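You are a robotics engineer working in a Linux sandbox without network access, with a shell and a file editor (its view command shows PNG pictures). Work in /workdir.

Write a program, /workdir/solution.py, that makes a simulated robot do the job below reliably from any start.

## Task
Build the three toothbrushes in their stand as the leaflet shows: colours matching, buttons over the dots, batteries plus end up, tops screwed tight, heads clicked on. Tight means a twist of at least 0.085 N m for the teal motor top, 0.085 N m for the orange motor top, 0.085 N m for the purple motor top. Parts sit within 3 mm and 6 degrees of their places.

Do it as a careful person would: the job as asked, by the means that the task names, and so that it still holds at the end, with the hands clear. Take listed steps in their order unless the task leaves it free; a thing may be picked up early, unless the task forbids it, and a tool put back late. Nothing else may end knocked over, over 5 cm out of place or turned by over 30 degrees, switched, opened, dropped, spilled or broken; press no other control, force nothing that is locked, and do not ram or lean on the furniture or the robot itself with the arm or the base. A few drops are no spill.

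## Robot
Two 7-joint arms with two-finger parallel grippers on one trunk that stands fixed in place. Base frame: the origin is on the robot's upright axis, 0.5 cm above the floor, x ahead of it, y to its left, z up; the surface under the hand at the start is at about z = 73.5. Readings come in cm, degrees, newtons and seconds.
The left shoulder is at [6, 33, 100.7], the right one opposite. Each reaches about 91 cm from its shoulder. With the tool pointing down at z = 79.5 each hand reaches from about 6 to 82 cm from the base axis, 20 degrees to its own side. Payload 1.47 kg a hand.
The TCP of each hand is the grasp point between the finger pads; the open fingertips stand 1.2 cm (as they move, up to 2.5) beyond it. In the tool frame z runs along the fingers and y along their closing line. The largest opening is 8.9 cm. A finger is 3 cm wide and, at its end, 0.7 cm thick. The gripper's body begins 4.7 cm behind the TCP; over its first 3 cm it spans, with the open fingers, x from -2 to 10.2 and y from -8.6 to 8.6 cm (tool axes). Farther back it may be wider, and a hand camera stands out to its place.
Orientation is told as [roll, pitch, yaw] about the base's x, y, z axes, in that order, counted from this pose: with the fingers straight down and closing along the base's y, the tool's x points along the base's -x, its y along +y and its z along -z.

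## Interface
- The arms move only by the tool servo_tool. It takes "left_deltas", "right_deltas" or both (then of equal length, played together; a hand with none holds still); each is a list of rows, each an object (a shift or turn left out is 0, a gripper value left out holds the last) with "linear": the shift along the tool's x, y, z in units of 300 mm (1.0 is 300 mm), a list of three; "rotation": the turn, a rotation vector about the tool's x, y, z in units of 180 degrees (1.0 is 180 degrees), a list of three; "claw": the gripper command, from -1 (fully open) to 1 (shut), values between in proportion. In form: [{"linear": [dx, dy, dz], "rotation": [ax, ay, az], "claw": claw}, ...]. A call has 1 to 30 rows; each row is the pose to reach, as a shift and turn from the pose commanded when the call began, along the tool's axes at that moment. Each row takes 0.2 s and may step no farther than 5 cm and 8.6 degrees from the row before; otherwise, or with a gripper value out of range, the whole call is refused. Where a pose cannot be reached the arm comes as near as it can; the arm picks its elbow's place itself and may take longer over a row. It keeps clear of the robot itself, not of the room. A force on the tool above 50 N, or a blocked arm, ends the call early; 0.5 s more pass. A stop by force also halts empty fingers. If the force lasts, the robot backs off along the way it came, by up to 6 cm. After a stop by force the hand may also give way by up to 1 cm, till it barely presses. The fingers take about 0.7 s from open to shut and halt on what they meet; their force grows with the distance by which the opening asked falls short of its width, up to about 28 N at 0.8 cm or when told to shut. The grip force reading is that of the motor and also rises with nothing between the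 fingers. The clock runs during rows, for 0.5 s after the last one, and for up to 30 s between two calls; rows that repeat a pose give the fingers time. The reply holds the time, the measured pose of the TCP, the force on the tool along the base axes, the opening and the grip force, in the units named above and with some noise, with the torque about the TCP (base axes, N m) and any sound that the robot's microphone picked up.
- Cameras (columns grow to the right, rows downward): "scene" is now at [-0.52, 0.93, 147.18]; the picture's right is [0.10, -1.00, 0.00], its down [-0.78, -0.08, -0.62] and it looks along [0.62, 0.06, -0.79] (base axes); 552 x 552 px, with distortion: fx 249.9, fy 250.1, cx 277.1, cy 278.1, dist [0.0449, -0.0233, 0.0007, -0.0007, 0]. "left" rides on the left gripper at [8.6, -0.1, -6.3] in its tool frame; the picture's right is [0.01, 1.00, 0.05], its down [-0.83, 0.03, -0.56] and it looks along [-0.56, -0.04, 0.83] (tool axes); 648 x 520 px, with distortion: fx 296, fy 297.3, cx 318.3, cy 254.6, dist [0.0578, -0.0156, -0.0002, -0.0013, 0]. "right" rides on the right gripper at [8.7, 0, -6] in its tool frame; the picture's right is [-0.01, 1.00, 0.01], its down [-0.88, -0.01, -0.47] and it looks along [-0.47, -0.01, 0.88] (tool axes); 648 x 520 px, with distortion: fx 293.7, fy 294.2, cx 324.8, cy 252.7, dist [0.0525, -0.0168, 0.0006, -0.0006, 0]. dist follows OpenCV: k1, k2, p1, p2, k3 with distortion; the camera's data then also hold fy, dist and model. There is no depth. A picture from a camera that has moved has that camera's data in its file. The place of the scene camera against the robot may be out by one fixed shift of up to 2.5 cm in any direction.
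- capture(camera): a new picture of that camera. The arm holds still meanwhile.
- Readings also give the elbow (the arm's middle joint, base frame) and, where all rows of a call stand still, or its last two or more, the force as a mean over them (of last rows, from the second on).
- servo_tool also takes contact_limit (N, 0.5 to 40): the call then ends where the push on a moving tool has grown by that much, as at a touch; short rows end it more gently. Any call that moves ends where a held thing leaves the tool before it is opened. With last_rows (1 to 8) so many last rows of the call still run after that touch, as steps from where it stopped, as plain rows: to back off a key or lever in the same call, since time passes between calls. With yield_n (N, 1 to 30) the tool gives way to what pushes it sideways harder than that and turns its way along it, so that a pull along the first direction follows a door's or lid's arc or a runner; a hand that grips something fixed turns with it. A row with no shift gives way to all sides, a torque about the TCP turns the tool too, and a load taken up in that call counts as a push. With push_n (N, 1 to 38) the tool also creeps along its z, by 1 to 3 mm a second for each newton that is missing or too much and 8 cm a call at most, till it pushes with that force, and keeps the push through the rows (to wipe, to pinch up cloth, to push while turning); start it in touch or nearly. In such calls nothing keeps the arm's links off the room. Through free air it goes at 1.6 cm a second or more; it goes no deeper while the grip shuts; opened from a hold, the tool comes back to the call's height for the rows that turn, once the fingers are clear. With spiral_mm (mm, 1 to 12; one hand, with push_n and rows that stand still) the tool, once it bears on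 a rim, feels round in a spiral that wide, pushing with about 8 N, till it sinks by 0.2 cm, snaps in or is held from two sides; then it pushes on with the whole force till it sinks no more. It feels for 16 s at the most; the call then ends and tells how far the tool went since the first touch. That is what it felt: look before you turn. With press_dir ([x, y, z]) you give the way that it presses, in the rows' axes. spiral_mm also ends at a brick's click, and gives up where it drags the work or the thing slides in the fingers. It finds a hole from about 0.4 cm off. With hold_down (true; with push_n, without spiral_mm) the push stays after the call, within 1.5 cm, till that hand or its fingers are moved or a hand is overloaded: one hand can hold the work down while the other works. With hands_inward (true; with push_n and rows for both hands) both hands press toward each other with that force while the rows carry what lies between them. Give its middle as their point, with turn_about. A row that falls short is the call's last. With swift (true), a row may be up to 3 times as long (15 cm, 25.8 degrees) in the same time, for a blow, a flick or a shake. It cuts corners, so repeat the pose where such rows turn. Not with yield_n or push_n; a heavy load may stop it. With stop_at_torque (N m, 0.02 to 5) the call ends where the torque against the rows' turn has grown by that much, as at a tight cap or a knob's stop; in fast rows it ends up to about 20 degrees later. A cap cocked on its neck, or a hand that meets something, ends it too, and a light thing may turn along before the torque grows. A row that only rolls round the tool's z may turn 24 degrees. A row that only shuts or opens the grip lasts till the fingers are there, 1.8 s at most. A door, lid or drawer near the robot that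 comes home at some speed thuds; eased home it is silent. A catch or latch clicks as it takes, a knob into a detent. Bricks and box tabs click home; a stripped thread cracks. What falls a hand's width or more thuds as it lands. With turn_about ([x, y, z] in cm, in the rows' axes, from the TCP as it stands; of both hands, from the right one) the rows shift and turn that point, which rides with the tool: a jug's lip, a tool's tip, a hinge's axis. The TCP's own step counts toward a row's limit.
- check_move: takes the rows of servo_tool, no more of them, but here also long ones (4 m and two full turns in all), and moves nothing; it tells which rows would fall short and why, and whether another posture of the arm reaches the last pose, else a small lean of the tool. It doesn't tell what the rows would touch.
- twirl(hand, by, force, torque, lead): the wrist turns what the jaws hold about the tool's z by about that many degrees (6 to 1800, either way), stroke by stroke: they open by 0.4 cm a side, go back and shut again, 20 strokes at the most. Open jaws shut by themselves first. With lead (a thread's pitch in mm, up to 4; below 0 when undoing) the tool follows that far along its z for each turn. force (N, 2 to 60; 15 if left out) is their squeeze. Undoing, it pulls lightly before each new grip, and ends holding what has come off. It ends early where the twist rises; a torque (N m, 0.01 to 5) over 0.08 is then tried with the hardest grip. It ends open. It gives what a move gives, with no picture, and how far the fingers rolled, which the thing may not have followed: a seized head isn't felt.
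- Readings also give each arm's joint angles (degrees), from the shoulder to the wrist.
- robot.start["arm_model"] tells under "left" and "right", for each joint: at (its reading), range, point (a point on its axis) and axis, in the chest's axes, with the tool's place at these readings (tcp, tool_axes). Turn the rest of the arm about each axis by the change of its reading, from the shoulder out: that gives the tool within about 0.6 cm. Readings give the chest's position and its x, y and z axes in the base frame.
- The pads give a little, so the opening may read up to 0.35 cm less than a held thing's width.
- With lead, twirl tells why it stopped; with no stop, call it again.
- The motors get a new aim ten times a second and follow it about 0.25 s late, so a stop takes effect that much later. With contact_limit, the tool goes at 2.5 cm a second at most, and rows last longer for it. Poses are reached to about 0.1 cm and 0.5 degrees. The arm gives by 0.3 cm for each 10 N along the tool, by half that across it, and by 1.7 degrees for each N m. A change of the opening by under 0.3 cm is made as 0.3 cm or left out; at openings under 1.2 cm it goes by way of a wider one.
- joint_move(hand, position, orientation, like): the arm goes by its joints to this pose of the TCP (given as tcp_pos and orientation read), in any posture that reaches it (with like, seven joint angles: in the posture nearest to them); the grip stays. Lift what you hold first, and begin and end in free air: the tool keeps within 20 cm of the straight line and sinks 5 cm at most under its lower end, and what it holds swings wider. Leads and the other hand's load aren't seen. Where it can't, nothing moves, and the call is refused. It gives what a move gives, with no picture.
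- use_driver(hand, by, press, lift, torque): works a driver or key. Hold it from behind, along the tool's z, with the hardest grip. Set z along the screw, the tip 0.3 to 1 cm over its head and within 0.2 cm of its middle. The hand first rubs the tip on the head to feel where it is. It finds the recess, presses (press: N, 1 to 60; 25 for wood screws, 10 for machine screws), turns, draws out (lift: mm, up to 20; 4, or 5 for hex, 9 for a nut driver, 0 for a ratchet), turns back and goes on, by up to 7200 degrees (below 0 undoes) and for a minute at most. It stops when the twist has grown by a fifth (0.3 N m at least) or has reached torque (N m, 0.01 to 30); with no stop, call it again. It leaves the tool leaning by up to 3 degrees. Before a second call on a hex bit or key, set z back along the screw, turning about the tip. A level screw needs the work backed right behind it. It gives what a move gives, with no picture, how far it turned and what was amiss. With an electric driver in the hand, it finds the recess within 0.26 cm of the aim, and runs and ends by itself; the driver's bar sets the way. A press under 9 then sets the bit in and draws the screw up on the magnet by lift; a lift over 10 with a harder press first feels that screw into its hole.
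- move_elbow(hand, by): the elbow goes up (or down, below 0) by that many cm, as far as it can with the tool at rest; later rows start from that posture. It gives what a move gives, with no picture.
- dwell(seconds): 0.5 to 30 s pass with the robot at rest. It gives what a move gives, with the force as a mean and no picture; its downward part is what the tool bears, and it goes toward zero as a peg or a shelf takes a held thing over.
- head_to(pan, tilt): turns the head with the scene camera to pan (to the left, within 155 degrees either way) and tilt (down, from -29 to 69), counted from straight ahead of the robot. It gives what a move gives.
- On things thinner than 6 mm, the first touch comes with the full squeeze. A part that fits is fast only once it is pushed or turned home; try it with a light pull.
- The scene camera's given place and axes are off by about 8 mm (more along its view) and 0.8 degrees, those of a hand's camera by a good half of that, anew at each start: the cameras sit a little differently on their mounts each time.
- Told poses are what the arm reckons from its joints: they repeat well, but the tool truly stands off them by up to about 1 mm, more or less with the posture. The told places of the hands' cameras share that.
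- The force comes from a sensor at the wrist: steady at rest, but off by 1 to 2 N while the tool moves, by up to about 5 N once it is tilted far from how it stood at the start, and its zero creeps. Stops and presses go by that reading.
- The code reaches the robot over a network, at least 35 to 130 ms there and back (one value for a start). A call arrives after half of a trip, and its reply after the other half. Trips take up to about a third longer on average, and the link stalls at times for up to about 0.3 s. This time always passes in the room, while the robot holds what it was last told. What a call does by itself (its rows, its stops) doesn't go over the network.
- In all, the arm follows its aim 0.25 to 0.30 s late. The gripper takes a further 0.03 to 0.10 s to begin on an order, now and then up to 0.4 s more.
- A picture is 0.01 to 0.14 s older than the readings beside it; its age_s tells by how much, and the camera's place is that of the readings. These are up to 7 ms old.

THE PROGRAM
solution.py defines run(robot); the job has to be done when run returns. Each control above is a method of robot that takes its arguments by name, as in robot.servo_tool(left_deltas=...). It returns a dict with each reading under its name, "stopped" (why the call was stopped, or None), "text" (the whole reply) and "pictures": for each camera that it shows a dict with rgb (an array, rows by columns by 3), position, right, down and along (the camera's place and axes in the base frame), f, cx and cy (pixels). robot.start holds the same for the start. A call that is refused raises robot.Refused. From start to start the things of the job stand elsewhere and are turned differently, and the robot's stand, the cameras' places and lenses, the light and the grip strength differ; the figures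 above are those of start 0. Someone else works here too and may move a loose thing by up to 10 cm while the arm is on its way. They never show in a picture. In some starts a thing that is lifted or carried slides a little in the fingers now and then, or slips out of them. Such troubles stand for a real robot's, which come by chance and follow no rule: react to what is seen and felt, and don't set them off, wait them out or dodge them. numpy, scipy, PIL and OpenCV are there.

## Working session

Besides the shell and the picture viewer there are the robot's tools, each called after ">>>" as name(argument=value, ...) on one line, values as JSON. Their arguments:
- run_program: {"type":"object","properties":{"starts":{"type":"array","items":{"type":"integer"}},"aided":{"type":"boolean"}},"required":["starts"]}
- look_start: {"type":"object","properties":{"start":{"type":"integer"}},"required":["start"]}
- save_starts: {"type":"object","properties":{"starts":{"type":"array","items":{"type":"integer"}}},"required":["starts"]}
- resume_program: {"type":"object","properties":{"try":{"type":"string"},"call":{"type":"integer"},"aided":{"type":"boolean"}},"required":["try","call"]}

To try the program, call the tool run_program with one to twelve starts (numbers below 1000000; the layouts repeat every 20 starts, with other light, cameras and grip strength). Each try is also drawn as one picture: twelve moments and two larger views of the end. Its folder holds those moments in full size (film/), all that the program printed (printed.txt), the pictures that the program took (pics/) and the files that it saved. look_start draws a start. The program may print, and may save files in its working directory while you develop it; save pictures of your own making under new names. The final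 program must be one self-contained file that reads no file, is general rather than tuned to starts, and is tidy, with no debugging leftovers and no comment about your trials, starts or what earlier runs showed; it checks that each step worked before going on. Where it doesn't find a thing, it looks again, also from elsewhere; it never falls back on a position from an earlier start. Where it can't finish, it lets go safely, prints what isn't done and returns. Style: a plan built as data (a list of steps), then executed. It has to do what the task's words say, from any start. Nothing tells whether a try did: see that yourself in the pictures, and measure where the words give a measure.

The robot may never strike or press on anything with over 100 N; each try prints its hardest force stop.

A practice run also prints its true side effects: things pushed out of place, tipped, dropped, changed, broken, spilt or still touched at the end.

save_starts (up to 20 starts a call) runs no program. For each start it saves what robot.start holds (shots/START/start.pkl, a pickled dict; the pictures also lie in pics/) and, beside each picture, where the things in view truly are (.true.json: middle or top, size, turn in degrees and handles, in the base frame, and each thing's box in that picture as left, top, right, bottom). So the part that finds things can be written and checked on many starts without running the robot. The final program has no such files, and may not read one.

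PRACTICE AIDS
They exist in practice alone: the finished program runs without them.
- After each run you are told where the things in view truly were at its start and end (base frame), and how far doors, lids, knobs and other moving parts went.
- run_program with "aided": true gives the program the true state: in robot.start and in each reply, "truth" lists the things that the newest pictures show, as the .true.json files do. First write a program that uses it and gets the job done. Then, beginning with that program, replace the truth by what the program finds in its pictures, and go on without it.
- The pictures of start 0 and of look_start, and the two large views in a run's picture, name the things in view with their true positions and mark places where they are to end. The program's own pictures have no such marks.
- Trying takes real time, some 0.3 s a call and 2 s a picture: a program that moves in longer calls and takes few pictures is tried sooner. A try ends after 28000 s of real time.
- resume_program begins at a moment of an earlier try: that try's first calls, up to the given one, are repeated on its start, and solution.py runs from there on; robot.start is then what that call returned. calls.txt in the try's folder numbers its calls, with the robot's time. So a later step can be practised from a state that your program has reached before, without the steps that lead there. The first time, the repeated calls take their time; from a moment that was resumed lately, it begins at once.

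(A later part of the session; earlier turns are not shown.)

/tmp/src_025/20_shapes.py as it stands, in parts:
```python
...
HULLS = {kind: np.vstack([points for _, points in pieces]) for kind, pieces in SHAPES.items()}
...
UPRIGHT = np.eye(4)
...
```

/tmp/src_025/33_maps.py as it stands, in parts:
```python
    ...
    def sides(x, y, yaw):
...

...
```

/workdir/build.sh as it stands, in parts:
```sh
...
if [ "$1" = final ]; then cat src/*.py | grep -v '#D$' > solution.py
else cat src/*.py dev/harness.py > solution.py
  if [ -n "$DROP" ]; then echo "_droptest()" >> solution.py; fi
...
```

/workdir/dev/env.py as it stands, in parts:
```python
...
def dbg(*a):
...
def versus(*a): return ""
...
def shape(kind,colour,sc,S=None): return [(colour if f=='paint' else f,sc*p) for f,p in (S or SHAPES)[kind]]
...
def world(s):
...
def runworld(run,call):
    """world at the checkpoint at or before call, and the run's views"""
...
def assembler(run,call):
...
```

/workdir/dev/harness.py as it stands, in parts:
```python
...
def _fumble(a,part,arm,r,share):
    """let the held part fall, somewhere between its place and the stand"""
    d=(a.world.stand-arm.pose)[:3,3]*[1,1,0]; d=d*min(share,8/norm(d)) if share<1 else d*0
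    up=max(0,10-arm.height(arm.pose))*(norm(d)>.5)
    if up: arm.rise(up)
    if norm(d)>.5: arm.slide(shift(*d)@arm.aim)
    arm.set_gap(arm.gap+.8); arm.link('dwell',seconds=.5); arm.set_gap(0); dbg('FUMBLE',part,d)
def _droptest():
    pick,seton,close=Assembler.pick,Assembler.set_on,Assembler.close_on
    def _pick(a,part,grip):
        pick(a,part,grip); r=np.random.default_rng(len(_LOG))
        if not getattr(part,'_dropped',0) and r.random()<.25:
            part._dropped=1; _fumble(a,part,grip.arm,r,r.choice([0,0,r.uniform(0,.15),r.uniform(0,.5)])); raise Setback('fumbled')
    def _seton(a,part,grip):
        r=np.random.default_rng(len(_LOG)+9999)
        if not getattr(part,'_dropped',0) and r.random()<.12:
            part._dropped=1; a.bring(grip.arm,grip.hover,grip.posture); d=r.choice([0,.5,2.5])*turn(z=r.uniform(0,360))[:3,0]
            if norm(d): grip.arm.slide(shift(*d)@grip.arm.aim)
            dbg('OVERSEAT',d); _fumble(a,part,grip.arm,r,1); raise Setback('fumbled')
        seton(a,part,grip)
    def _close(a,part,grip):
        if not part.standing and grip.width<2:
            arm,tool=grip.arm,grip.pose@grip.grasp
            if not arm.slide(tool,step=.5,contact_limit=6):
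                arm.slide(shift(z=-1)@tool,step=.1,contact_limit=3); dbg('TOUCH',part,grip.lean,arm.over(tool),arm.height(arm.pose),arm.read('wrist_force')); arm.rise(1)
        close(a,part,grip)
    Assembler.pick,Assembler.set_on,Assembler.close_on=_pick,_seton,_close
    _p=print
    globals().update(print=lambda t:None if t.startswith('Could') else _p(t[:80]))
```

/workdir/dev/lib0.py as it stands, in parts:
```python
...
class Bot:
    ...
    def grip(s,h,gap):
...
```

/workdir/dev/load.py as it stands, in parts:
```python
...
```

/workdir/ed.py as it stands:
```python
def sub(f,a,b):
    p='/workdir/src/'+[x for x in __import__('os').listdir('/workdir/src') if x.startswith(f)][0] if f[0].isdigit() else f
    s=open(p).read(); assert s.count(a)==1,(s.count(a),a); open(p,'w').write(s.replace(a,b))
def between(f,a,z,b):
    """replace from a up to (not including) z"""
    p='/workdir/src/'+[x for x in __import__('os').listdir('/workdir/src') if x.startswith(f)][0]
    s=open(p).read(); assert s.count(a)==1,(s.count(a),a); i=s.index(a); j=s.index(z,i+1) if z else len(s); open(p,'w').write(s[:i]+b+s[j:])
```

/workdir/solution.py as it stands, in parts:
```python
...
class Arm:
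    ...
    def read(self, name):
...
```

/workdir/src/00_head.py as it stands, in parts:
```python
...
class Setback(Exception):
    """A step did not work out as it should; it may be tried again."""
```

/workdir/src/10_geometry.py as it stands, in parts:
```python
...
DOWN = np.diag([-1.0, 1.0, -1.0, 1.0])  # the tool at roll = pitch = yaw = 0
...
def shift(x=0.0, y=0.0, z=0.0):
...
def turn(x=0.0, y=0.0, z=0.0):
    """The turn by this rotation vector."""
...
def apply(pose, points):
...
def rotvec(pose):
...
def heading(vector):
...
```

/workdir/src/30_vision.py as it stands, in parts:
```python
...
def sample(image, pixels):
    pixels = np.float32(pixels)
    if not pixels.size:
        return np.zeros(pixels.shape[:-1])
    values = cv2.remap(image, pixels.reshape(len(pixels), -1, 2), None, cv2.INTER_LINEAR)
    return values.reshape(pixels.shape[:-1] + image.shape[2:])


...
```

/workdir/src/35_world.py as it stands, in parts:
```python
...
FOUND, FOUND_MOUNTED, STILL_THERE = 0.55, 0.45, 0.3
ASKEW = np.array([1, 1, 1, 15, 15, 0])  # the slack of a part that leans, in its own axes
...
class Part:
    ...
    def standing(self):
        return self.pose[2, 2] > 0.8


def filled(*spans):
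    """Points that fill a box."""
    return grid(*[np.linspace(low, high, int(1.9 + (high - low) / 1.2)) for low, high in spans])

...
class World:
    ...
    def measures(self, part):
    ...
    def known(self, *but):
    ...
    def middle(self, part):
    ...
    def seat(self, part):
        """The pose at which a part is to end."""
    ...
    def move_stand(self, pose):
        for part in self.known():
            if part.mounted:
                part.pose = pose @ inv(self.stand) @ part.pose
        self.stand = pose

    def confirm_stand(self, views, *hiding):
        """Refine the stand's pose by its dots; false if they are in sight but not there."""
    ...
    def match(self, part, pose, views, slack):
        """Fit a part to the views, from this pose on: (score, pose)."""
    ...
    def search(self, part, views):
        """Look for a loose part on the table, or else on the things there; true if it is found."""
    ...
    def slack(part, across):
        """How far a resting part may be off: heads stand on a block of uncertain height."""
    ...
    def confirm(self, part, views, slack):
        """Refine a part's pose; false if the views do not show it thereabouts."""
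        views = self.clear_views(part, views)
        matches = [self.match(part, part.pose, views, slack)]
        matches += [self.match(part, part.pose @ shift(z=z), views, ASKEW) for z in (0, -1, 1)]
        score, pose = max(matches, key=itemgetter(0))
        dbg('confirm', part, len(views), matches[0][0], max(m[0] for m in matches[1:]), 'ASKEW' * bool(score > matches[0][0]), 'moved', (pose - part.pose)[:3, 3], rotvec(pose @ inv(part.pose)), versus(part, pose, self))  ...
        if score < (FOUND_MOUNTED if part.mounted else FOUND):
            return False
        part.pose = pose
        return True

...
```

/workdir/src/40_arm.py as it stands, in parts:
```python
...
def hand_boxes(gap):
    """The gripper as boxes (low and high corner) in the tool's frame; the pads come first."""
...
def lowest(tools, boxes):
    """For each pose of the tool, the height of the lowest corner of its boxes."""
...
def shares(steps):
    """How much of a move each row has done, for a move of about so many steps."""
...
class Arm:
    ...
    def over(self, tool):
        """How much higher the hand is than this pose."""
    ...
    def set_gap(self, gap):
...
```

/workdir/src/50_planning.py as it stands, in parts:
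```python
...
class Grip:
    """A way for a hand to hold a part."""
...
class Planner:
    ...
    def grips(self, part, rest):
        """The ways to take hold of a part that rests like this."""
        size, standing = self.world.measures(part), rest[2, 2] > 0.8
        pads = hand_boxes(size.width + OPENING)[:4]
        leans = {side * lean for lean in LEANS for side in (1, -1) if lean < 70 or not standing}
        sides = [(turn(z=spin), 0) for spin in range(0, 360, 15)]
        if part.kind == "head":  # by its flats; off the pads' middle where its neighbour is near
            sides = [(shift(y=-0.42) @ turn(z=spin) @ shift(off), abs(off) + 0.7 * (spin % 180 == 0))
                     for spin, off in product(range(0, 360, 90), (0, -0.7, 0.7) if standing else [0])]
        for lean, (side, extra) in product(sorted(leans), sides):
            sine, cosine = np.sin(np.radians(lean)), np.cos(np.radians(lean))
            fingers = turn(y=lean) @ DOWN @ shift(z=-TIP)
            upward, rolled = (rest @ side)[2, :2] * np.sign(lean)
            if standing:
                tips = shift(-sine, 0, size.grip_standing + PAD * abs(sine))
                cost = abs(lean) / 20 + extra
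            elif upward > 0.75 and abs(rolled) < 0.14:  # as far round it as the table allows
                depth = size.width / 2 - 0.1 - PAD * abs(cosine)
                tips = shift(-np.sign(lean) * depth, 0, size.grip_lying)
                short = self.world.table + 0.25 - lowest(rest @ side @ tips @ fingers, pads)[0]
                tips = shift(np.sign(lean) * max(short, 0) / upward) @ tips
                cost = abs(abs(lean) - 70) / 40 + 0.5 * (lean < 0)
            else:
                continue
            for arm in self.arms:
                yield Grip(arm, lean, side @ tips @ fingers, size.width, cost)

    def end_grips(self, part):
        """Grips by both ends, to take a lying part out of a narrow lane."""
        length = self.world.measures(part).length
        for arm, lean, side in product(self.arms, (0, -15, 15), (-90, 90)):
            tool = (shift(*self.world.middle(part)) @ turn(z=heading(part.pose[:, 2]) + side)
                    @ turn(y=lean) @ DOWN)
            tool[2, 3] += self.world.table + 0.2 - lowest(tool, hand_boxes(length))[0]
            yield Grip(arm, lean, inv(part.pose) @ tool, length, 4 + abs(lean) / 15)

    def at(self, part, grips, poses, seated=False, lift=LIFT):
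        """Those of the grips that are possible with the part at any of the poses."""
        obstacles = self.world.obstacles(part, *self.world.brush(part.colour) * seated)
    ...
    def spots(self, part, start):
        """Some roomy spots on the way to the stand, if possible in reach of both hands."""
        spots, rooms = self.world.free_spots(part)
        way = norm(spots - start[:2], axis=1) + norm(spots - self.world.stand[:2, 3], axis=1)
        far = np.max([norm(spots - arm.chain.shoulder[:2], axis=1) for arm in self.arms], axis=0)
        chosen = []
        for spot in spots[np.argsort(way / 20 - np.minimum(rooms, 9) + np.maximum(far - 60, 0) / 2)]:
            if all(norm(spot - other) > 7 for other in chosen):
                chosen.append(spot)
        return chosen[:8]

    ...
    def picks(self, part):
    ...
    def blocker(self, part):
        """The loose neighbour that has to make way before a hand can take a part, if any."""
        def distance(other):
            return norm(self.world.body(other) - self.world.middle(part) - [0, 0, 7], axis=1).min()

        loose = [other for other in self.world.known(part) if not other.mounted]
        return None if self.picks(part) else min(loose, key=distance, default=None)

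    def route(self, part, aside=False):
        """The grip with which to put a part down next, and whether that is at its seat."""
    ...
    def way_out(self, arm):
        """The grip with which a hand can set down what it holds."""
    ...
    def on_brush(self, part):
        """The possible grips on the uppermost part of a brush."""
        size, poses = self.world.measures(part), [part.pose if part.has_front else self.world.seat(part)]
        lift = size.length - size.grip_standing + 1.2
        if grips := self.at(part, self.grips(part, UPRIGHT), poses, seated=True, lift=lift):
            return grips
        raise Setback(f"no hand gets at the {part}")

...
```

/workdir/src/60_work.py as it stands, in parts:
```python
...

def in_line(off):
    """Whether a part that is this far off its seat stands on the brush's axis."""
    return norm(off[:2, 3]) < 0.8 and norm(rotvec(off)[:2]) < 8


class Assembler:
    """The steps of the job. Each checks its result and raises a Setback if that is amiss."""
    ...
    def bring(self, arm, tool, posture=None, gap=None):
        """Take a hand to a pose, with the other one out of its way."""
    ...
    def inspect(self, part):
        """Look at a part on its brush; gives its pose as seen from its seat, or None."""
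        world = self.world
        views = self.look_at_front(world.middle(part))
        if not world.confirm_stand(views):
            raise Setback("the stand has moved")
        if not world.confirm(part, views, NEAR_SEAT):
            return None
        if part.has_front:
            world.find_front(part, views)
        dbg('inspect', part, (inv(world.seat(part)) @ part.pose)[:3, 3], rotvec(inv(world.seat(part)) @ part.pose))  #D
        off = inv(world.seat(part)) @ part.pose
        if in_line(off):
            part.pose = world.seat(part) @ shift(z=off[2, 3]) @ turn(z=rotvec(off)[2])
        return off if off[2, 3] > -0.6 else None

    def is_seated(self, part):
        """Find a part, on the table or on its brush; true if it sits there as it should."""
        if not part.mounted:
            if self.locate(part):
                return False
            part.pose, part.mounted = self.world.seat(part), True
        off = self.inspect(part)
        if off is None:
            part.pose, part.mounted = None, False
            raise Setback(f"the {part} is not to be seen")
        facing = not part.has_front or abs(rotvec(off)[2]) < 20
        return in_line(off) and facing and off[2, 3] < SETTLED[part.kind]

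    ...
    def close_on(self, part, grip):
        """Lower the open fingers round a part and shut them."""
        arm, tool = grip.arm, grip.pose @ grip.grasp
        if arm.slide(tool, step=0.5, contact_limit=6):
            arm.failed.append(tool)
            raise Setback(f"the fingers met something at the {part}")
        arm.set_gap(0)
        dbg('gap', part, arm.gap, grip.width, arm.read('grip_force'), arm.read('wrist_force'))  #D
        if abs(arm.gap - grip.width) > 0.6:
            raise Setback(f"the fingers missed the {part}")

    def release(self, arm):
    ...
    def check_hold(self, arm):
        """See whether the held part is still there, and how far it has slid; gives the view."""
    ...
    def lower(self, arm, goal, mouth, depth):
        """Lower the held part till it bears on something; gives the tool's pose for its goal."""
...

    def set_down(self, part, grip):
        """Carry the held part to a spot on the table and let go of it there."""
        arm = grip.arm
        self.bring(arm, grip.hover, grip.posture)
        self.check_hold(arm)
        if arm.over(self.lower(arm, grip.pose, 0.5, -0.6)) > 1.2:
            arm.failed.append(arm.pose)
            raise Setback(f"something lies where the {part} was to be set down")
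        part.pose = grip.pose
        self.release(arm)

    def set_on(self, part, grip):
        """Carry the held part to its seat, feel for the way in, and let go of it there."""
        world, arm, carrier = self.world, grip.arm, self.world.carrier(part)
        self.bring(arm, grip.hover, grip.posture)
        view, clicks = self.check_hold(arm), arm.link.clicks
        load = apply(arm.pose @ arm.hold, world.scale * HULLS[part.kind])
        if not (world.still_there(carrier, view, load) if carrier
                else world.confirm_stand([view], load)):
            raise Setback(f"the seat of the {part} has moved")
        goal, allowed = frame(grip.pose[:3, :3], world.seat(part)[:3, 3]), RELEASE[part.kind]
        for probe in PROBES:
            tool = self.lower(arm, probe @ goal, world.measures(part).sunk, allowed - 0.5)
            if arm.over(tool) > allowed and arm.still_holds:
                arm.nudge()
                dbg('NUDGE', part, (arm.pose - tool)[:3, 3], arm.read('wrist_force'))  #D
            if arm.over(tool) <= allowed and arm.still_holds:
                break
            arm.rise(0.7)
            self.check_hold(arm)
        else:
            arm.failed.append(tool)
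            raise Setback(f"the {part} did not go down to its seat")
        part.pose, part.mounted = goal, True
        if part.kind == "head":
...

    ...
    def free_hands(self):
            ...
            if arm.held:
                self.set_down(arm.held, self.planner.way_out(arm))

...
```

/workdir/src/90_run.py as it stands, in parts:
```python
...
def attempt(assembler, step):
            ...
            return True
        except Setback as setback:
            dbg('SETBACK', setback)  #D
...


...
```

View /workdir/pics/m.png

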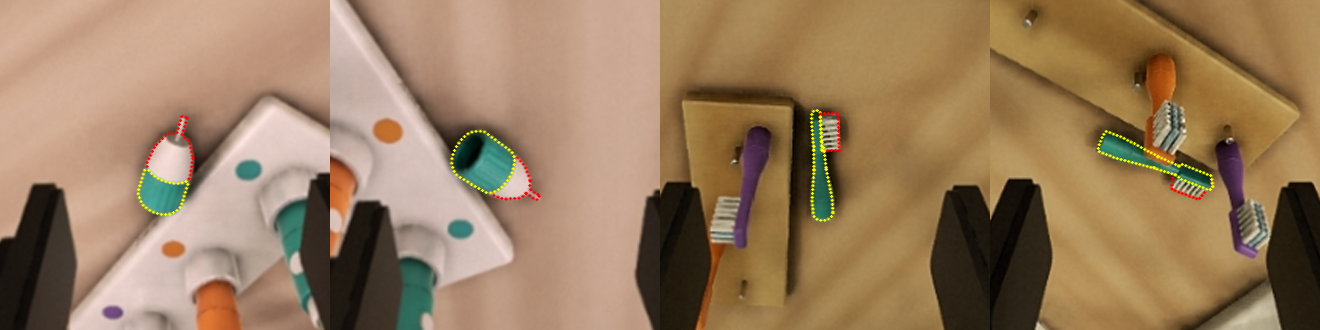

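```bash
cd /workdir && python3 - <<'E'
from ed import *
between('35','        matches = [self.match(part, part.pose, views, slack)]','        part.pose = pose\n        return True\n\n    def find_front','''        enough = FOUND_MOUNTED if part.mounted else FOUND
        matches = [self.match(part, part.pose, views, slack)]
        if matches[0][0] < enough or not part.upright:
            matches += [self.match(part, part.pose @ shift(z=z), views, ASKEW) for z in (0, -1, 1)]
        score, pose = max(matches, key=itemgetter(0))
        dbg('confirm', part, len(views), matches[0][0], score, 'ASKEW' * bool(score > matches[0][0]), 'moved', (pose - part.pose)[:3, 3], rotvec(pose @ inv(part.pose)), versus(part, pose, self))  #D
        if score < enough:
            return False
''')
sub('35','''        return self.pose[2, 2] > 0.8
''','''        return self.pose[2, 2] > 0.8

    @property
    def upright(self):
        return self.pose[2, 2] > 0.99
''')
sub('30','''        return np.zeros(pixels.shape[:-1])
    values = cv2.remap(image, pixels.reshape(len(pixels), -1, 2), None, cv2.INTER_LINEAR)
    return values.reshape(pixels.shape[:-1] + image.shape[2:])''','''        return np.zeros(shape)
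    pixels = np.float32(pixels).reshape(len(pixels), -1, 2)
    return cv2.remap(image, pixels, None, cv2.INTER_LINEAR).reshape(shape)''')
sub('30','''    pixels = np.float32(pixels)
    if not pixels.size''','''    shape = pixels.shape[:-1] + image.shape[2:]
    if not pixels.size''')
between('50','    def end_grips','    def at(','''    def end_grips(self, part):
        """Grips by both ends, for a lying part that has no room at its sides."""
        length = self.world.measures(part).length
        for arm, lean, side, off in product(self.arms, (0, -8, 8, -15, 15), (-90, 90),
                                            (0, -0.7, 0.7, -1.3, 1.3)):
            tool = (shift(*self.world.middle(part)) @ turn(z=heading(part.pose[:, 2]) + side)
                    @ turn(y=lean) @ DOWN @ shift(off))
            tool[2, 3] += self.world.table + 0.2 - lowest(tool, hand_boxes(length))[0]
            yield Grip(arm, lean, inv(part.pose) @ tool, length, 4 + abs(lean) / 15 + 2 * abs(off))

''')
sub('50','''        loose = [other for other in self.world.known(part) if not other.mounted]
        return None if self.picks(part) else min(loose, key=distance, default=None)''','''        near = [other for other in self.world.known(part)
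                if not other.mounted and distance(other) < 9]
        return min(near, key=distance) if near and not self.picks(part) else None''')
between('60','    def set_down','    def set_on','''    def set_down(self, part, grip, anyhow=False):
        """Carry the held part to a spot on the table and let go of it there, if that is free."""
        arm = grip.arm
        self.bring(arm, grip.hover, grip.posture)
        self.check_hold(arm)
        if arm.over(self.lower(arm, grip.pose, 0.5, -0.6)) > 1.2 and not anyhow:
            self.world.blocks.append(apply(grip.pose, HULLS[part.kind]))
            raise Setback(f"something lies where the {part} was to be set down")
        part.pose = grip.pose
        self.release(arm)

''')
sub('60','self.planner.way_out(arm))','self.planner.way_out(arm), anyhow=True)')
sub('60','''def in_line(off):
    """Whether a part that is this far off its seat stands on the brush's axis."""
    return norm(off[:2, 3]) < 0.8 and norm(rotvec(off)[:2]) < 8


''','')
sub('60','if in_line(off):','if part.upright and norm(off[:2, 3]) < 0.6:')
sub('60','return in_line(off) and facing','return part.upright and facing')
sub('90','''        except Setback as setback:''','''        except (Setback, ValueError, RuntimeError, cv2.error) as setback:''')
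E
./py - <<'E'
from env import *
import time
np.set_printoptions(precision=2,suppress=True,linewidth=200)
for r,c,key in(('027_start148',723,('top','teal')),('027_start134',1339,('head','teal')),('026_start126',1102,('handle','teal')),('026_start126',649,('battery','orange')),('026_start127',949,('battery','purple'))):
    A,w,L=assembler(r,c); _,V=runworld(r,c); ks=sorted(k for k in V if k<=c)[-2:]; vs=[V[k] for k in ks]; p=w.parts[key]; w.search(p,vs); w.confirm(p,vs,w.slack(p,.5)); t=time.time()
    for i in range(6):
        try:
            q=A.planner.blocker(p) or p; g,seated=A.planner.route(q,q is not p); print(r,q,g.arm.side,g.lean,round(g.width,1),round(g.cost,1),g.pose[:3,3],g.pose[2,2].round(1),seated,round(time.time()-t)); q.pose=g.pose; q.facing_known=True
            if seated: break
        except Setback as e: print(r,e); break
E
cd dev; python3 plantest.py 11
```

```text
027_start148 teal brush's top left 0 5.3 8.8 [48.   -8.62 74.64] -0.1 False 3
027_start148 teal brush's top left 65 2.5 0.1 [57.93  3.4  81.02] 1.0 True 3
027_start134 teal brush's head right 0 6.7 7.9 [46.65 -8.   74.98] -0.0 False 1
027_start134 teal brush's head right 75 1.2 0.2 [48.   -8.   74.42] 1.0 False 3
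027_start134 teal brush's head right 15 1.2 1.5 [ 74.09 -12.21  86.3 ] 1.0 True 3
026_start126 purple brush's battery right 0 1.4 0.5 [ 50.   -10.    74.03] 1.0 False 3
026_start126 teal brush's handle left -15 7.3 11.5 [57.41  9.41 75.24] 0.0 False 6
026_start126 teal brush's handle left 65 2.4 0.7 [52.    6.   74.03] 1.0 False 8
026_start126 teal brush's handle right 0 2.4 0.1 [37.92 -5.89 75.61] 1.0 True 10
026_start126 orange brush's battery left 0 4.9 7.8 [58.25 10.25 74.72] 0.0 False 3
026_start126 orange brush's battery left 55 1.4 1.7 [46.    4.   74.03] 1.0 False 5
026_start126 orange brush's battery left 0 1.4 0.0 [36.14  1.34 79.17] 1.0 True 8
026_start127 purple brush's battery left 0 4.9 5.4 [66.   17.56 74.98] 0.0 False 2
026_start127 purple brush's battery left 55 1.4 0.5 [46.   -4.   74.29] 1.0 False 3
026_start127 purple brush's battery left 0 1.4 0.0 [60.13  8.78 79.37] 1.0 True 5
11 |han L15 L0 L45 |bat R0 L0 L0 |top R-85>L65 L65~0/120 R15(5)>L65~0/120 |hea R0 R0 R0 14
```

```bash
cd /workdir && cat runs/02[3-7]*/dbg.txt | grep " gap " | awk '{d=$7-$8; k=$6; if(d>-0.9){if(!(k in lo)||d<lo[k])lo[k]=d; if(!(k in hi)||d>hi[k])hi[k]=d; if(d>0.3||d<-0.3)print}} END{for(k in lo)print k,lo[k],hi[k]}' | cut -c1-80; ./build.sh final; awk 'length>100{print FILENAME": "FNR": "length": "$0}' solution.py; python3 - <<'E'
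import ast,re,collections
s=open('/workdir/solution.py').read(); t=ast.parse(s)
names=[n.name for n in ast.walk(t) if isinstance(n,(ast.FunctionDef,ast.ClassDef))]+[n.id for n in ast.walk(t) if isinstance(n,ast.Name) and isinstance(n.ctx,ast.Store)]+[n.attr for n in ast.walk(t) if isinstance(n,ast.Attribute) and isinstance(n.ctx,ast.Store)]+[a.name for n in ast.walk(t) if isinstance(n,ast.ImportFrom) for a in n.names]
print([n for n in set(names) if len(re.findall(r'\b'+n+r'\b',s))<2])
E
python3 -m pyflakes solution.py 2>&1 | head
```

```text
[169 245s] gap teal brush's head 1.55 1.24 27.80 [-0.4, -0.2, -0.1]
[471 754s] gap purple brush's battery 1.95 1.48 27.70 [-0.9, 0.2, 0.4]
[1282 2060s] gap purple brush's head 1.56 1.24 27.70 [0.4, 0.6, -0.7]
battery -0.06 0.47
top -0.17 0.1
head -0.26 0.32
handle -0.06 0.08
1815 solution.py
solution.py: 691: 101:             near = np.any([norm(cells - part.pose[:3, 3], axis=2) < reach for part in parts], axis=0)
solution.py: 1159: 103:                  "rotation": (up * part / 180).tolist()} for part in angle * shares(abs(angle) / step)]
solution.py: 1239: 101:             sides = [(shift(y=-0.42) @ turn(z=spin) @ shift(off), abs(off) + 0.7 * (spin % 180 == 0))
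solution.py: 1240: 102:                      for spin, off in product(range(0, 360, 90), (0, -0.7, 0.7) if standing else [0])]
solution.py: 1295: 101:         for spot in spots[np.argsort(way / 20 - np.minimum(rooms, 9) + np.maximum(far - 60, 0) / 2)]:
solution.py: 1357: 105:         size, poses = self.world.measures(part), [part.pose if part.has_front else self.world.seat(part)]
['__str__', '__call__']
python3.13: No module named pyflakes
```

```bash
cd /workdir && python3 - <<'E'
from ed import *
sub('60','if abs(arm.gap - grip.width) > 0.6:','if abs(arm.gap - grip.width) > 0.4:')
sub('35','''            near = np.any([norm(cells - part.pose[:3, 3], axis=2) < reach for part in parts], axis=0)
''','''            near = np.min([norm(cells - part.pose[:3, 3], axis=2) for part in parts], 0) < reach
''')
sub('40','''                 "rotation": (up * part / 180).tolist()} for part in angle * shares(abs(angle) / step)]''','''                 "rotation": (up * part / 180).tolist()}
                for part in angle * shares(abs(angle) / step)]''')
between('50','            sides = [(shift(y=-0.42)','        for lean, (side, extra)','''            ways = product(range(0, 360, 90), (0, -0.7, 0.7) if standing else [0])
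            sides = [(shift(y=-0.42) @ turn(z=spin) @ shift(off), abs(off) + 0.7 * (not spin % 180))
                     for spin, off in ways]
''')
sub('50','''        chosen = []
        for spot in spots[np.argsort(way / 20 - np.minimum(rooms, 9) + np.maximum(far - 60, 0) / 2)]:''','''        costs, chosen = way / 20 - np.minimum(rooms, 9) + np.maximum(far - 60, 0) / 2, []
        for spot in spots[np.argsort(costs)]:''')
between('50','        size, poses = self.world.measures(part), [','        raise Setback(f"no hand gets at','''        size = self.world.measures(part)
        pose = part.pose if part.has_front else self.world.seat(part)
        lift = size.length - size.grip_standing + 1.2
        if grips := self.at(part, self.grips(part, UPRIGHT), [pose], seated=True, lift=lift):
            return grips
''')
s=open('dev/harness.py').read()
s=s.replace("Assembler.pick,Assembler.set_on,Assembler.close_on=_pick,_seton,_close","Assembler.pick=_pick").replace("lambda t:None","lambda t,*a:None").replace("r.random()<.25","r.random()<.3").replace("arm.set_gap(arm.gap+.8); arm.link('dwell',seconds=.5)","arm.set_gap(arm.gap+.8); arm.link('dwell',seconds=.5)")
open('dev/harness.py','w').write(s)
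E
DROP=1 ./build.sh dev
```

```text
1962 solution.py
```

>>> run_program(starts=[140,141,142,143,144,147,149,150,152,153,154,168], aided=true)

```text
start 140: the program ran to its end; ended at 1793 s after 1181 calls; force stops 0; side effects: none; picture: runs/028_start140/film.png
truly, at the start (base frame, cm): toothbrush stand middle [58.6, 8.7, 75.3], turned -81.0 degrees; teal toothbrush handle middle [43.6, 8.9, 77.1], turned 4.0 degrees; toothbrush battery middle [61.6, 34.9, 76.0], turned -151.0 degrees; orange toothbrush handle middle [68.9, 23.9, 77.1], turned -70.0 degrees; toothbrush battery middle [67.5, 42.7, 76.0], turned 0.0 degrees; purple toothbrush handle middle [37.8, 19.2, 77.1], turned 69.0 degrees; toothbrush battery middle [70.6, 6.8, 76.0], turned -31.0 degrees; teal motor top middle [75.4, -26.8, 74.6], turned 76.0 degrees; teal brush head middle [63.1, -15.0, 78.0], turned -80.0 degrees; orange motor top middle [70.0, 16.1, 74.7], turned 131.0 degrees; orange brush head middle [63.4, -10.0, 78.0], turned -90.0 degrees; purple motor top middle [55.6, -28.7, 74.7], turned -143.0 degrees; purple brush head middle [65.0, -21.3, 78.0], turned -99.0 degrees; peg block middle [63.9, -15.7, 74.7], turned -85.0 degrees; battery block middle [54.0, 34.7, 74.4], turned -73.0 degrees; leaflet middle [89.5, 16.5, 86.8], turned -80.0 degrees
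truly, at the end (base frame, cm): toothbrush stand middle [58.6, 8.6, 75.3], turned -82.0 degrees; teal toothbrush handle middle [57.9, 15.9, 78.7], turned -82.0 degrees; orange toothbrush handle middle [59.0, 8.7, 78.7], turned -81.0 degrees; purple toothbrush handle middle [60.0, 1.5, 78.7], turned -81.0 degrees; teal motor top middle [57.9, 15.8, 84.2], turned 95.0 degrees; teal brush head middle [57.7, 15.8, 88.8], turned -81.0 degrees; orange motor top middle [59.0, 8.7, 84.2], turned -103.0 degrees; orange brush head middle [58.8, 8.7, 88.8], turned -82.0 degrees; purple motor top middle [60.0, 1.5, 84.2], turned 112.0 degrees; purple brush head middle [59.8, 1.4, 88.8], turned -80.0 degrees; battery block middle [54.0, 34.7, 74.4], turned -73.0 degrees
All done.

start 141: the program ran to its end; ended at 1928 s after 1325 calls; force stops 0; side effects: none; picture: runs/028_start141/film.png
truly, at the start (base frame, cm): toothbrush stand middle [56.6, 14.8, 76.3], turned 167.0 degrees; teal toothbrush handle middle [45.9, 35.9, 78.2], turned -178.0 degrees; toothbrush battery middle [54.4, 46.2, 77.0], turned 26.0 degrees; orange toothbrush handle middle [69.2, 27.3, 78.2], turned 119.0 degrees; toothbrush battery middle [37.7, 19.9, 77.0], turned 50.0 degrees; purple toothbrush handle middle [42.0, -4.6, 78.2], turned -76.0 degrees; toothbrush battery middle [40.4, 27.2, 77.0], turned 9.0 degrees; teal motor top middle [60.1, 5.2, 75.7], turned -105.0 degrees; teal brush head middle [48.3, -18.1, 79.1], turned -102.0 degrees; orange motor top middle [49.8, -4.5, 75.7], turned 166.0 degrees; orange brush head middle [46.5, -26.6, 79.1], turned -106.0 degrees; purple motor top middle [66.4, -33.3, 75.7], turned 47.0 degrees; purple brush head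 middle [45.2, -23.4, 79.1], turned -107.0 degrees; battery block middle [55.5, 33.6, 75.4], turned -100.0 degrees; peg block middle [46.6, -21.7, 75.7], turned -110.0 degrees
truly, at the end (base frame, cm): toothbrush stand middle [56.6, 14.8, 76.3], turned 167.0 degrees; teal toothbrush handle middle [63.9, 12.7, 79.8], turned 167.0 degrees; orange toothbrush handle middle [56.6, 14.4, 79.8], turned 168.0 degrees; purple toothbrush handle middle [49.3, 16.1, 79.8], turned 167.0 degrees; teal motor top middle [63.9, 12.7, 85.4], turned -32.0 degrees; teal brush head middle [63.9, 12.9, 90.1], turned 167.0 degrees; orange motor top middle [56.6, 14.4, 85.4], turned 174.0 degrees; orange brush head middle [56.6, 14.6, 90.1], turned 165.0 degrees; purple motor top middle [49.3, 16.1, 85.4], turned 148.0 degrees; purple brush head middle [49.4, 16.3, 90.1], turned 168.0 degrees; battery block middle [55.5, 33.6, 75.4], turned -100.0 degrees; peg block middle [46.6, -21.7, 75.7], turned -110.0 degrees
All done.

start 142: the program ran to its end; ended at 1521 s after 955 calls; force stops 0; side effects: none; picture: runs/028_start142/film.png
truly, at the start (base frame, cm): toothbrush stand middle [56.9, -9.4, 75.0], turned 178.0 degrees; teal toothbrush handle middle [33.1, -3.5, 76.8], turned -103.0 degrees; toothbrush battery middle [40.2, 6.6, 75.7], turned -43.0 degrees; orange toothbrush handle middle [41.3, -26.9, 76.8], turned -54.0 degrees; toothbrush battery middle [38.7, -5.8, 75.7], turned 120.0 degrees; purple toothbrush handle middle [58.8, 23.8, 76.8], turned -54.0 degrees; toothbrush battery middle [54.1, 21.3, 75.7], turned -39.0 degrees; teal motor top middle [58.4, -42.3, 74.3], turned 82.0 degrees; teal brush head middle [46.5, -42.6,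 77.8], turned -114.0 degrees; orange motor top middle [51.1, -28.1, 74.3], turned 176.0 degrees; orange brush head middle [44.7, -45.4, 77.8], turned -101.0 degrees; purple motor top middle [47.9, -56.8, 74.3], turned 136.0 degrees; purple brush head middle [47.2, -35.5, 77.8], turned -91.0 degrees; peg block middle [47.4, -40.4, 74.5], turned -103.0 degrees; battery block middle [55.1, 6.5, 74.1], turned 135.0 degrees; leaflet middle [81.2, -14.6, 86.4], turned -95.0 degrees
truly, at the end (base frame, cm): toothbrush stand middle [56.9, -9.5, 75.0], turned 177.0 degrees; teal toothbrush handle middle [64.4, -10.2, 78.4], turned 177.0 degrees; orange toothbrush handle middle [56.9, -9.9, 78.4], turned 178.0 degrees; purple toothbrush handle middle [49.5, -9.5, 78.4], turned 178.0 degrees; teal motor top middle [64.4, -10.2, 84.0], turned 59.0 degrees; teal brush head middle [64.4, -10.0, 88.7], turned 178.0 degrees; orange motor top middle [56.9, -9.9, 84.0], turned -116.0 degrees; orange brush head middle [56.9, -9.6, 88.7], turned 180.0 degrees; purple motor top middle [49.5, -9.5, 84.0], turned 76.0 degrees; purple brush head middle [49.5, -9.3, 88.7], turned 177.0 degrees; peg block middle [47.4, -40.4, 74.5], turned -103.0 degrees
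All done.

start 143: the program ran to its end; ended at 1620 s after 1106 calls; force stops 0; side effects: none; picture: runs/028_start143/film.png
truly, at the start (base frame, cm): toothbrush stand middle [53.3, -8.6, 75.1], turned -14.0 degrees; teal toothbrush handle middle [52.0, 13.5, 76.8], turned -5.0 degrees; toothbrush battery middle [77.3, 26.4, 75.7], turned 139.0 degrees; orange toothbrush handle middle [48.1, 34.2, 76.8], turned 156.0 degrees; toothbrush battery middle [45.7, 19.0, 75.7], turned -175.0 degrees; purple toothbrush handle middle [76.2, 22.0, 76.8], turned -155.0 degrees; toothbrush battery middle [71.4, 10.8, 75.7], turned 158.0 degrees; teal motor top middle [39.6, -35.0, 74.4], turned 174.0 degrees; teal brush head middle [60.9, -21.0, 77.7], turned -126.0 degrees; orange motor top middle [45.0, -28.3, 74.5], turned 148.0 degrees; orange brush head middle [59.6, -25.0, 77.7], turned -128.0 degrees; purple motor top middle [76.5, -11.7, 74.5], turned 142.0 degrees; purple brush head middle [55.7, -28.7, 77.7], turned -127.0 degrees; peg block middle [58.8, -27.0, 74.5], turned -123.0 degrees; battery block middle [65.7, 21.7, 74.2], turned -54.0 degrees
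truly, at the end (base frame, cm): toothbrush stand middle [53.3, -8.6, 75.1], turned -14.0 degrees; teal toothbrush handle middle [46.6, -6.5, 78.4], turned -14.0 degrees; orange toothbrush handle middle [53.4, -8.2, 78.4], turned -15.0 degrees; purple toothbrush handle middle [60.2, -10.0, 78.4], turned -15.0 degrees; teal motor top middle [46.6, -6.5, 83.7], turned -39.0 degrees; teal brush head middle [46.5, -6.7, 88.1], turned -13.0 degrees; orange motor top middle [53.4, -8.2, 83.7], turned 150.0 degrees; orange brush head middle [53.3, -8.4, 88.1], turned -15.0 degrees; purple motor top middle [60.2, -10.0, 83.7], turned -156.0 degrees; purple brush head middle [60.2, -10.2, 88.1], turned -15.0 degrees; peg block middle [58.8, -27.0, 74.5], turned -123.0 degrees
All done.

start 144: the program ran to its end; ended at 2104 s after 1397 calls; force stops 0; side effects: none; picture: runs/028_start144/film.png
truly, at the start (base frame, cm): toothbrush stand middle [47.4, -4.5, 76.6], turned 101.0 degrees; teal toothbrush handle middle [63.2, -16.4, 78.6], turned 119.0 degrees; toothbrush battery middle [66.0, 0.4, 77.4], turned -125.0 degrees; orange toothbrush handle middle [50.9, 25.2, 78.6], turned -35.0 degrees; toothbrush battery middle [70.0, 23.7, 77.4], turned 94.0 degrees; purple toothbrush handle middle [61.6, 7.5, 78.6], turned 41.0 degrees; toothbrush battery middle [59.8, 36.3, 77.4], turned 87.0 degrees; teal motor top middle [42.2, -37.4, 75.9], turned 172.0 degrees; teal brush head middle [51.2, -24.5, 79.6], turned -87.0 degrees; orange motor top middle [44.6, -26.3, 75.9], turned 171.0 degrees; orange brush head middle [57.7, -34.5, 79.6], turned -36.0 degrees; purple motor top middle [71.9, -16.5, 75.9], turned -97.0 degrees; purple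 brush head middle [52.7, -29.8, 79.6], turned -69.0 degrees; peg block middle [54.8, -29.7, 76.0], turned -74.0 degrees; battery block middle [62.6, 22.9, 75.6], turned -65.0 degrees
truly, at the end (base frame, cm): toothbrush stand middle [47.3, -4.5, 76.6], turned 101.0 degrees; teal toothbrush handle middle [48.5, -12.5, 80.3], turned 102.0 degrees; orange toothbrush handle middle [46.9, -4.6, 80.3], turned 101.0 degrees; purple toothbrush handle middle [45.3, 3.2, 80.3], turned 101.0 degrees; teal motor top middle [48.5, -12.5, 86.4], turned 87.0 degrees; teal brush head middle [48.7, -12.4, 91.4], turned 101.0 degrees; orange motor top middle [46.9, -4.6, 86.4], turned -91.0 degrees; orange brush head middle [47.2, -4.5, 91.4], turned 101.0 degrees; purple motor top middle [45.3, 3.2, 86.4], turned -151.0 degrees; purple brush head middle [45.6, 3.3, 91.4], turned 101.0 degrees; peg block middle [54.8, -29.7, 76.0], turned -74.0 degrees
All done.

start 147: the program ran to its end; ended at 1356 s after 910 calls; force stops 0; side effects: none; picture: runs/028_start147/film.png
truly, at the start (base frame, cm): toothbrush stand middle [57.9, 1.8, 76.1], turned 69.0 degrees; teal toothbrush handle middle [41.9, 18.4, 77.9], turned -100.0 degrees; toothbrush battery middle [52.8, 23.2, 76.8], turned 96.0 degrees; orange toothbrush handle middle [46.4, 3.5, 77.9], turned 137.0 degrees; toothbrush battery middle [41.2, 28.1, 76.8], turned 128.0 degrees; purple toothbrush handle middle [67.6, 1.6, 77.9], turned 8.0 degrees; toothbrush battery middle [70.3, 29.5, 76.8], turned -13.0 degrees; teal motor top middle [58.7, -32.5, 75.5], turned -149.0 degrees; teal brush head middle [76.8, -11.9, 78.8], turned -117.0 degrees; orange motor top middle [59.5, -16.0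, 75.5], turned -163.0 degrees; orange brush head middle [72.9, -22.1, 78.8], turned -107.0 degrees; purple motor top middle [51.1, -26.2, 75.5], turned -44.0 degrees; purple brush head middle [75.5, -14.8, 78.8], turned -119.0 degrees; battery block middle [53.8, 29.8, 75.2], turned -34.0 degrees; peg block middle [74.4, -16.2, 75.5], turned -111.0 degrees
truly, at the end (base frame, cm): toothbrush stand middle [57.9, 1.8, 76.1], turned 69.0 degrees; teal toothbrush handle middle [54.9, -4.9, 79.5], turned 70.0 degrees; orange toothbrush handle middle [57.5, 1.9, 79.5], turned 69.0 degrees; purple toothbrush handle middle [60.2, 8.8, 79.5], turned 69.0 degrees; teal motor top middle [54.9, -4.9, 85.1], turned 11.0 degrees; teal brush head middle [76.8, -11.9, 78.8], turned -117.0 degrees; orange motor top middle [57.5, 1.9, 85.1], turned -97.0 degrees; orange brush head middle [72.9, -22.1, 78.8], turned -107.0 degrees; purple motor top middle [60.2, 8.8, 85.1], turned -125.0 degrees; purple brush head middle [69.1, -15.7, 75.5], turned -77.0 degrees; battery block middle [53.8, 29.8, 75.2], turned -34.0 degrees
Not done: set the purple brush's head on; click the purple brush's head home; se

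start 149: the program ran to its end; ended at 1552 s after 931 calls; force stops 0; side effects: none; picture: runs/028_start149/film.png
truly, at the start (base frame, cm): toothbrush stand middle [62.0, 0.1, 75.4], turned -92.0 degrees; teal toothbrush handle middle [81.4, -0.1, 77.3], turned -2.0 degrees; toothbrush battery middle [76.0, 9.4, 76.1], turned 100.0 degrees; orange toothbrush handle middle [38.6, 28.2, 77.3], turned 73.0 degrees; toothbrush battery middle [44.3, -4.8, 76.1], turned -159.0 degrees; purple toothbrush handle middle [75.4, -4.9, 77.3], turned -39.0 degrees; toothbrush battery middle [49.1, 1.5, 76.1], turned -97.0 degrees; teal motor top middle [61.3, -41.2, 74.7], turned -60.0 degrees; teal brush head middle [70.8, -17.4, 78.2], turned -65.0 degrees; orange motor top middle [51.0, -8.0, 74.8], turned 17.0 degrees; orange brush head middle [70.8, -20.8, 78.2], turned -62.0 degrees; purple motor top middle [55.3, -18.2, 74.8], turned -9.0 degrees; purple brush head middle [74.3, -22.3, 78.2], turned -81.0 degrees; peg block middle [72.6, -19.4, 74.8], turned -76.0 degrees; battery block middle [62.0, 26.4, 74.5], turned -84.0 degrees
truly, at the end (base frame, cm): toothbrush stand middle [62.0, 0.1, 75.4], turned -92.0 degrees; teal toothbrush handle middle [62.7, 7.6, 78.9], turned -92.0 degrees; orange toothbrush handle middle [62.4, 0.1, 78.9], turned -91.0 degrees; purple toothbrush handle middle [62.2, -7.4, 78.9], turned -91.0 degrees; teal motor top middle [62.7, 7.6, 84.6], turned -66.0 degrees; teal brush head middle [62.5, 7.6, 89.4], turned -93.0 degrees; orange motor top middle [62.4, 0.1, 84.6], turned -104.0 degrees; orange brush head middle [62.2, 0.1, 89.3], turned -93.0 degrees; purple motor top middle [62.2, -7.4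, 84.6], turned -6.0 degrees; purple brush head middle [61.9, -7.4, 89.3], turned -93.0 degrees
All done.

start 150: the program ran to its end; ended at 1457 s after 955 calls; force stops 0; side effects: none; picture: runs/028_start150/film.png
truly, at the start (base frame, cm): toothbrush stand middle [45.6, -10.2, 75.9], turned 72.0 degrees; teal toothbrush handle middle [66.9, 41.2, 77.7], turned -179.0 degrees; toothbrush battery middle [47.1, 29.9, 76.6], turned 7.0 degrees; orange toothbrush handle middle [58.3, 30.7, 77.7], turned -132.0 degrees; toothbrush battery middle [70.6, 6.2, 76.6], turned -152.0 degrees; purple toothbrush handle middle [62.0, 5.2, 77.7], turned -145.0 degrees; toothbrush battery middle [68.2, 10.8, 76.6], turned -18.0 degrees; teal motor top middle [58.1, -10.8, 75.3], turned 70.0 degrees; teal brush head middle [56.0, -34.2, 78.7], turned -126.0 degrees; orange motor top middle [32.6, -18.4, 75.3], turned 91.0 degrees; orange brush head middle [57.0, -28.7, 78.7], turned -127.0 degrees; purple motor top middle [60.2, -5.3, 75.3], turned -8.0 degrees; purple brush head middle [60.6, -24.1, 78.7], turned -117.0 degrees; peg block middle [56.9, -29.9, 75.4], turned -115.0 degrees; battery block middle [65.0, 21.5, 75.0], turned -139.0 degrees
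truly, at the end (base frame, cm): toothbrush stand middle [45.6, -10.2, 75.9], turned 71.0 degrees; teal toothbrush handle middle [42.9, -16.9, 79.3], turned 72.0 degrees; orange toothbrush handle middle [45.2, -10.0, 79.3], turned 73.0 degrees; purple toothbrush handle middle [47.5, -3.1, 79.3], turned 71.0 degrees; teal motor top middle [42.9, -16.9, 84.8], turned 178.0 degrees; teal brush head middle [43.1, -17.0, 89.3], turned 71.0 degrees; orange motor top middle [45.2, -10.0, 84.8], turned 50.0 degrees; orange brush head middle [45.4, -10.1, 89.3], turned 71.0 degrees; purple motor top middle [47.5, -3.1, 84.8], turned 1.0 degrees; purple brush head middle [47.7, -3.2, 89.3], turned 70.0 degrees; peg block middle [56.9, -29.9, 75.4], turned -115.0 degrees
All done.

start 152: the program ran to its end; ended at 1555 s after 972 calls; force stops 0; side effects: none; picture: runs/028_start152/film.png
truly, at the start (base frame, cm): toothbrush stand middle [51.8, -1.4, 75.3], turned -96.0 degrees; teal toothbrush handle middle [32.8, 0.7, 77.3], turned -66.0 degrees; toothbrush battery middle [67.5, 20.2, 76.0], turned -65.0 degrees; orange toothbrush handle middle [40.3, 1.2, 77.3], turned -71.0 degrees; toothbrush battery middle [35.5, 25.0, 76.0], turned -123.0 degrees; purple toothbrush handle middle [64.9, 6.8, 77.3], turned -8.0 degrees; toothbrush battery middle [53.8, 32.2, 76.0], turned -47.0 degrees; teal motor top middle [58.7, -15.5, 74.6], turned 140.0 degrees; teal brush head middle [58.9, -27.2, 78.2], turned -114.0 degrees; orange motor top middle [46.1, -43.4, 74.6], turned 68.0 degrees; orange brush head middle [58.4, -36.1, 78.2], turned -95.0 degrees; purple motor top middle [37.9, -6.0, 74.6], turned 157.0 degrees; purple brush head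 middle [59.4, -30.5, 78.2], turned -55.0 degrees; battery block middle [59.4, 23.9, 76.0], turned -107.0 degrees; peg block middle [58.1, -32.7, 74.6], turned -91.0 degrees
truly, at the end (base frame, cm): toothbrush stand middle [51.8, -1.4, 75.3], turned -96.0 degrees; teal toothbrush handle middle [53.0, 6.5, 79.0], turned -95.0 degrees; orange toothbrush handle middle [52.2, -1.4, 79.0], turned -96.0 degrees; purple toothbrush handle middle [51.4, -9.3, 79.0], turned -96.0 degrees; teal motor top middle [53.0, 6.5, 84.9], turned 41.0 degrees; teal brush head middle [52.7, 6.5, 89.9], turned -95.0 degrees; orange motor top middle [52.2, -1.4, 84.9], turned -26.0 degrees; orange brush head middle [52.0, -1.4, 89.9], turned -95.0 degrees; purple motor top middle [51.4, -9.3, 84.9], turned 14.0 degrees; purple brush head middle [51.2, -9.3, 89.9], turned -95.0 degrees; peg block middle [58.1, -32.7, 74.6], turned -91.0 degrees; battery block middle [59.4, 23.9, 76.0], turned -107.0 degrees
All done.

start 153: the program ran to its end; ended at 1728 s after 1159 calls; force stops 0; side effects: none; picture: runs/028_start153/film.png
truly, at the start (base frame, cm): toothbrush stand middle [49.6, -0.9, 76.2], turned 118.0 degrees; teal toothbrush handle middle [33.6, 22.6, 78.3], turned -104.0 degrees; toothbrush battery middle [38.1, 20.5, 77.0], turned -38.0 degrees; orange toothbrush handle middle [66.6, 3.7, 78.3], turned 90.0 degrees; toothbrush battery middle [45.5, 17.8, 77.0], turned 107.0 degrees; purple toothbrush handle middle [69.9, 21.6, 78.3], turned 158.0 degrees; toothbrush battery middle [53.6, 30.6, 77.0], turned 26.0 degrees; teal motor top middle [39.1, -20.1, 75.6], turned -148.0 degrees; teal brush head middle [72.8, -27.3, 79.2], turned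 -74.0 degrees; orange motor top middle [59.6, -38.1, 75.6], turned -159.0 degrees; orange brush head middle [69.7, -22.5, 79.2], turned -87.0 degrees; purple motor top middle [41.0, -27.7, 75.6], turned -128.0 degrees; purple brush head middle [71.6, -33.4, 79.2], turned -87.0 degrees; battery block middle [55.5, 20.2, 75.3], turned -60.0 degrees; peg block middle [72.2, -27.3, 75.6], turned -87.0 degrees
truly, at the end (base frame, cm): toothbrush stand middle [49.6, -0.9, 76.2], turned 118.0 degrees; teal toothbrush handle middle [53.0, -8.2, 80.0], turned 117.0 degrees; orange toothbrush handle middle [49.2, -1.1, 80.0], turned 117.0 degrees; purple toothbrush handle middle [45.5, 5.9, 80.0], turned 117.0 degrees; teal motor top middle [53.0, -8.2, 86.0], turned -163.0 degrees; teal brush head middle [53.2, -8.1, 91.1], turned 118.0 degrees; orange motor top middle [49.2, -1.1, 86.0], turned -1.0 degrees; orange brush head middle [49.4, -1.0, 91.0], turned 118.0 degrees; purple motor top middle [45.5, 5.9, 86.0], turned 171.0 degrees; purple brush head middle [45.7, 6.0, 91.0], turned 117.0 degrees; battery block middle [55.5, 20.2, 75.3], turned -60.0 degrees
All done.

start 154: the program ran to its end; ended at 1784 s after 1188 calls; force stops 0; side effects: none; picture: runs/028_start154/film.png
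truly, at the start (base frame, cm): toothbrush stand middle [67.2, -14.8, 76.1], turned -155.0 degrees; teal toothbrush handle middle [50.9, 25.2, 78.0], turned -20.0 degrees; toothbrush battery middle [44.1, -7.7, 76.8], turned -120.0 degrees; orange toothbrush handle middle [54.9, 24.4, 78.0], turned 97.0 degrees; toothbrush battery middle [58.7, 8.3, 76.8], turned -122.0 degrees; purple toothbrush handle middle [41.8, 1.7, 78.0], turned -81.0 degrees; toothbrush battery middle [57.8, 14.9, 76.8], turned 96.0 degrees; teal motor top middle [46.8, -20.3, 75.5], turned -111.0 degrees; teal brush head middle [71.4, -40.9, 78.8], turned -54.0 degrees; orange motor top middle [66.3, -24.8, 75.5], turned 180.0 degrees; orange brush head middle [67.1, -36.9, 78.8], turned -57.0 degrees; purple motor top middle [56.8, -27.6, 75.5], turned 148.0 degrees; purple brush head middle [66.3, -31.1, 78.8], turned -61.0 degrees; battery block middle [70.0, 20.4, 75.2], turned -141.0 degrees; peg block middle [68.5, -36.9, 75.5], turned -61.0 degrees
truly, at the end (base frame, cm): toothbrush stand middle [67.3, -14.8, 76.1], turned -155.0 degrees; teal toothbrush handle middle [74.1, -12.1, 79.5], turned -155.0 degrees; orange toothbrush handle middle [67.4, -15.2, 79.5], turned -155.0 degrees; purple toothbrush handle middle [60.7, -18.2, 79.5], turned -156.0 degrees; teal motor top middle [74.1, -12.1, 85.0], turned 11.0 degrees; teal brush head middle [65.5, -39.2, 75.7], turned -123.0 degrees; orange motor top middle [67.4, -15.2, 85.0], turned 23.0 degrees; orange brush head middle [50.1, -8.2, 77.7], turned 1.0 degrees; purple motor top middle [60.7, -18.2, 85.0], turned 21.0 degrees; purple brush head middle [56.0, -0.2, 77.7], turned 0.0 degrees
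Not done: set the teal brush's head on; click the teal brush's head home; set th

start 168: the program ran to its end; ended at 1506 s after 912 calls; force stops 0; side effects: none; picture: runs/028_start168/film.png
truly, at the start (base frame, cm): toothbrush stand middle [61.0, -3.1, 74.9], turned -61.0 degrees; teal toothbrush handle middle [44.8, 9.5, 76.7], turned 51.0 degrees; toothbrush battery middle [35.3, 17.1, 75.6], turned 47.0 degrees; orange toothbrush handle middle [49.2, 11.2, 76.7], turned 28.0 degrees; toothbrush battery middle [63.4, 10.6, 75.6], turned -39.0 degrees; purple toothbrush handle middle [38.3, -6.0, 76.7], turned -60.0 degrees; toothbrush battery middle [46.8, -6.3, 75.6], turned 91.0 degrees; teal motor top middle [53.4, -16.7, 74.3], turned -76.0 degrees; teal brush head middle [53.6, -23.0, 77.7], turned -79.0 degrees; orange motor top middle [72.8, -43.2, 74.3], turned 84.0 degrees; orange brush head middle [59.5, -31.4, 77.7], turned -71.0 degrees; purple motor top middle [42.6, -38.1, 74.3], turned -71.0 degrees; purple brush head middle [58.5, -27.4, 77.7], turned -54.0 degrees; peg block middle [57.5, -28.8, 74.4], turned -70.0 degrees; battery block middle [64.9, 23.9, 75.5], turned -76.0 degrees
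truly, at the end (base frame, cm): toothbrush stand middle [61.1, -3.1, 74.9], turned -62.0 degrees; teal toothbrush handle middle [58.0, 3.5, 78.2], turned -61.0 degrees; orange toothbrush handle middle [61.4, -2.9, 78.2], turned -61.0 degrees; purple toothbrush handle middle [64.9, -9.2, 78.2], turned -62.0 degrees; teal motor top middle [58.0, 3.5, 83.7], turned -19.0 degrees; teal brush head middle [57.8, 3.4, 88.2], turned -62.0 degrees; orange motor top middle [61.4, -2.9, 83.7], turned 61.0 degrees; orange brush head middle [61.2, -3.0, 88.2], turned -62.0 degrees; purple motor top middle [64.9, -9.2, 83.7], turned 60.0 degrees; purple brush head middle [64.7, -9.3, 88.2], turned -62.0 degrees; peg block middle [57.5, -28.8, 74.4], turned -70.0 degrees
All done.
```

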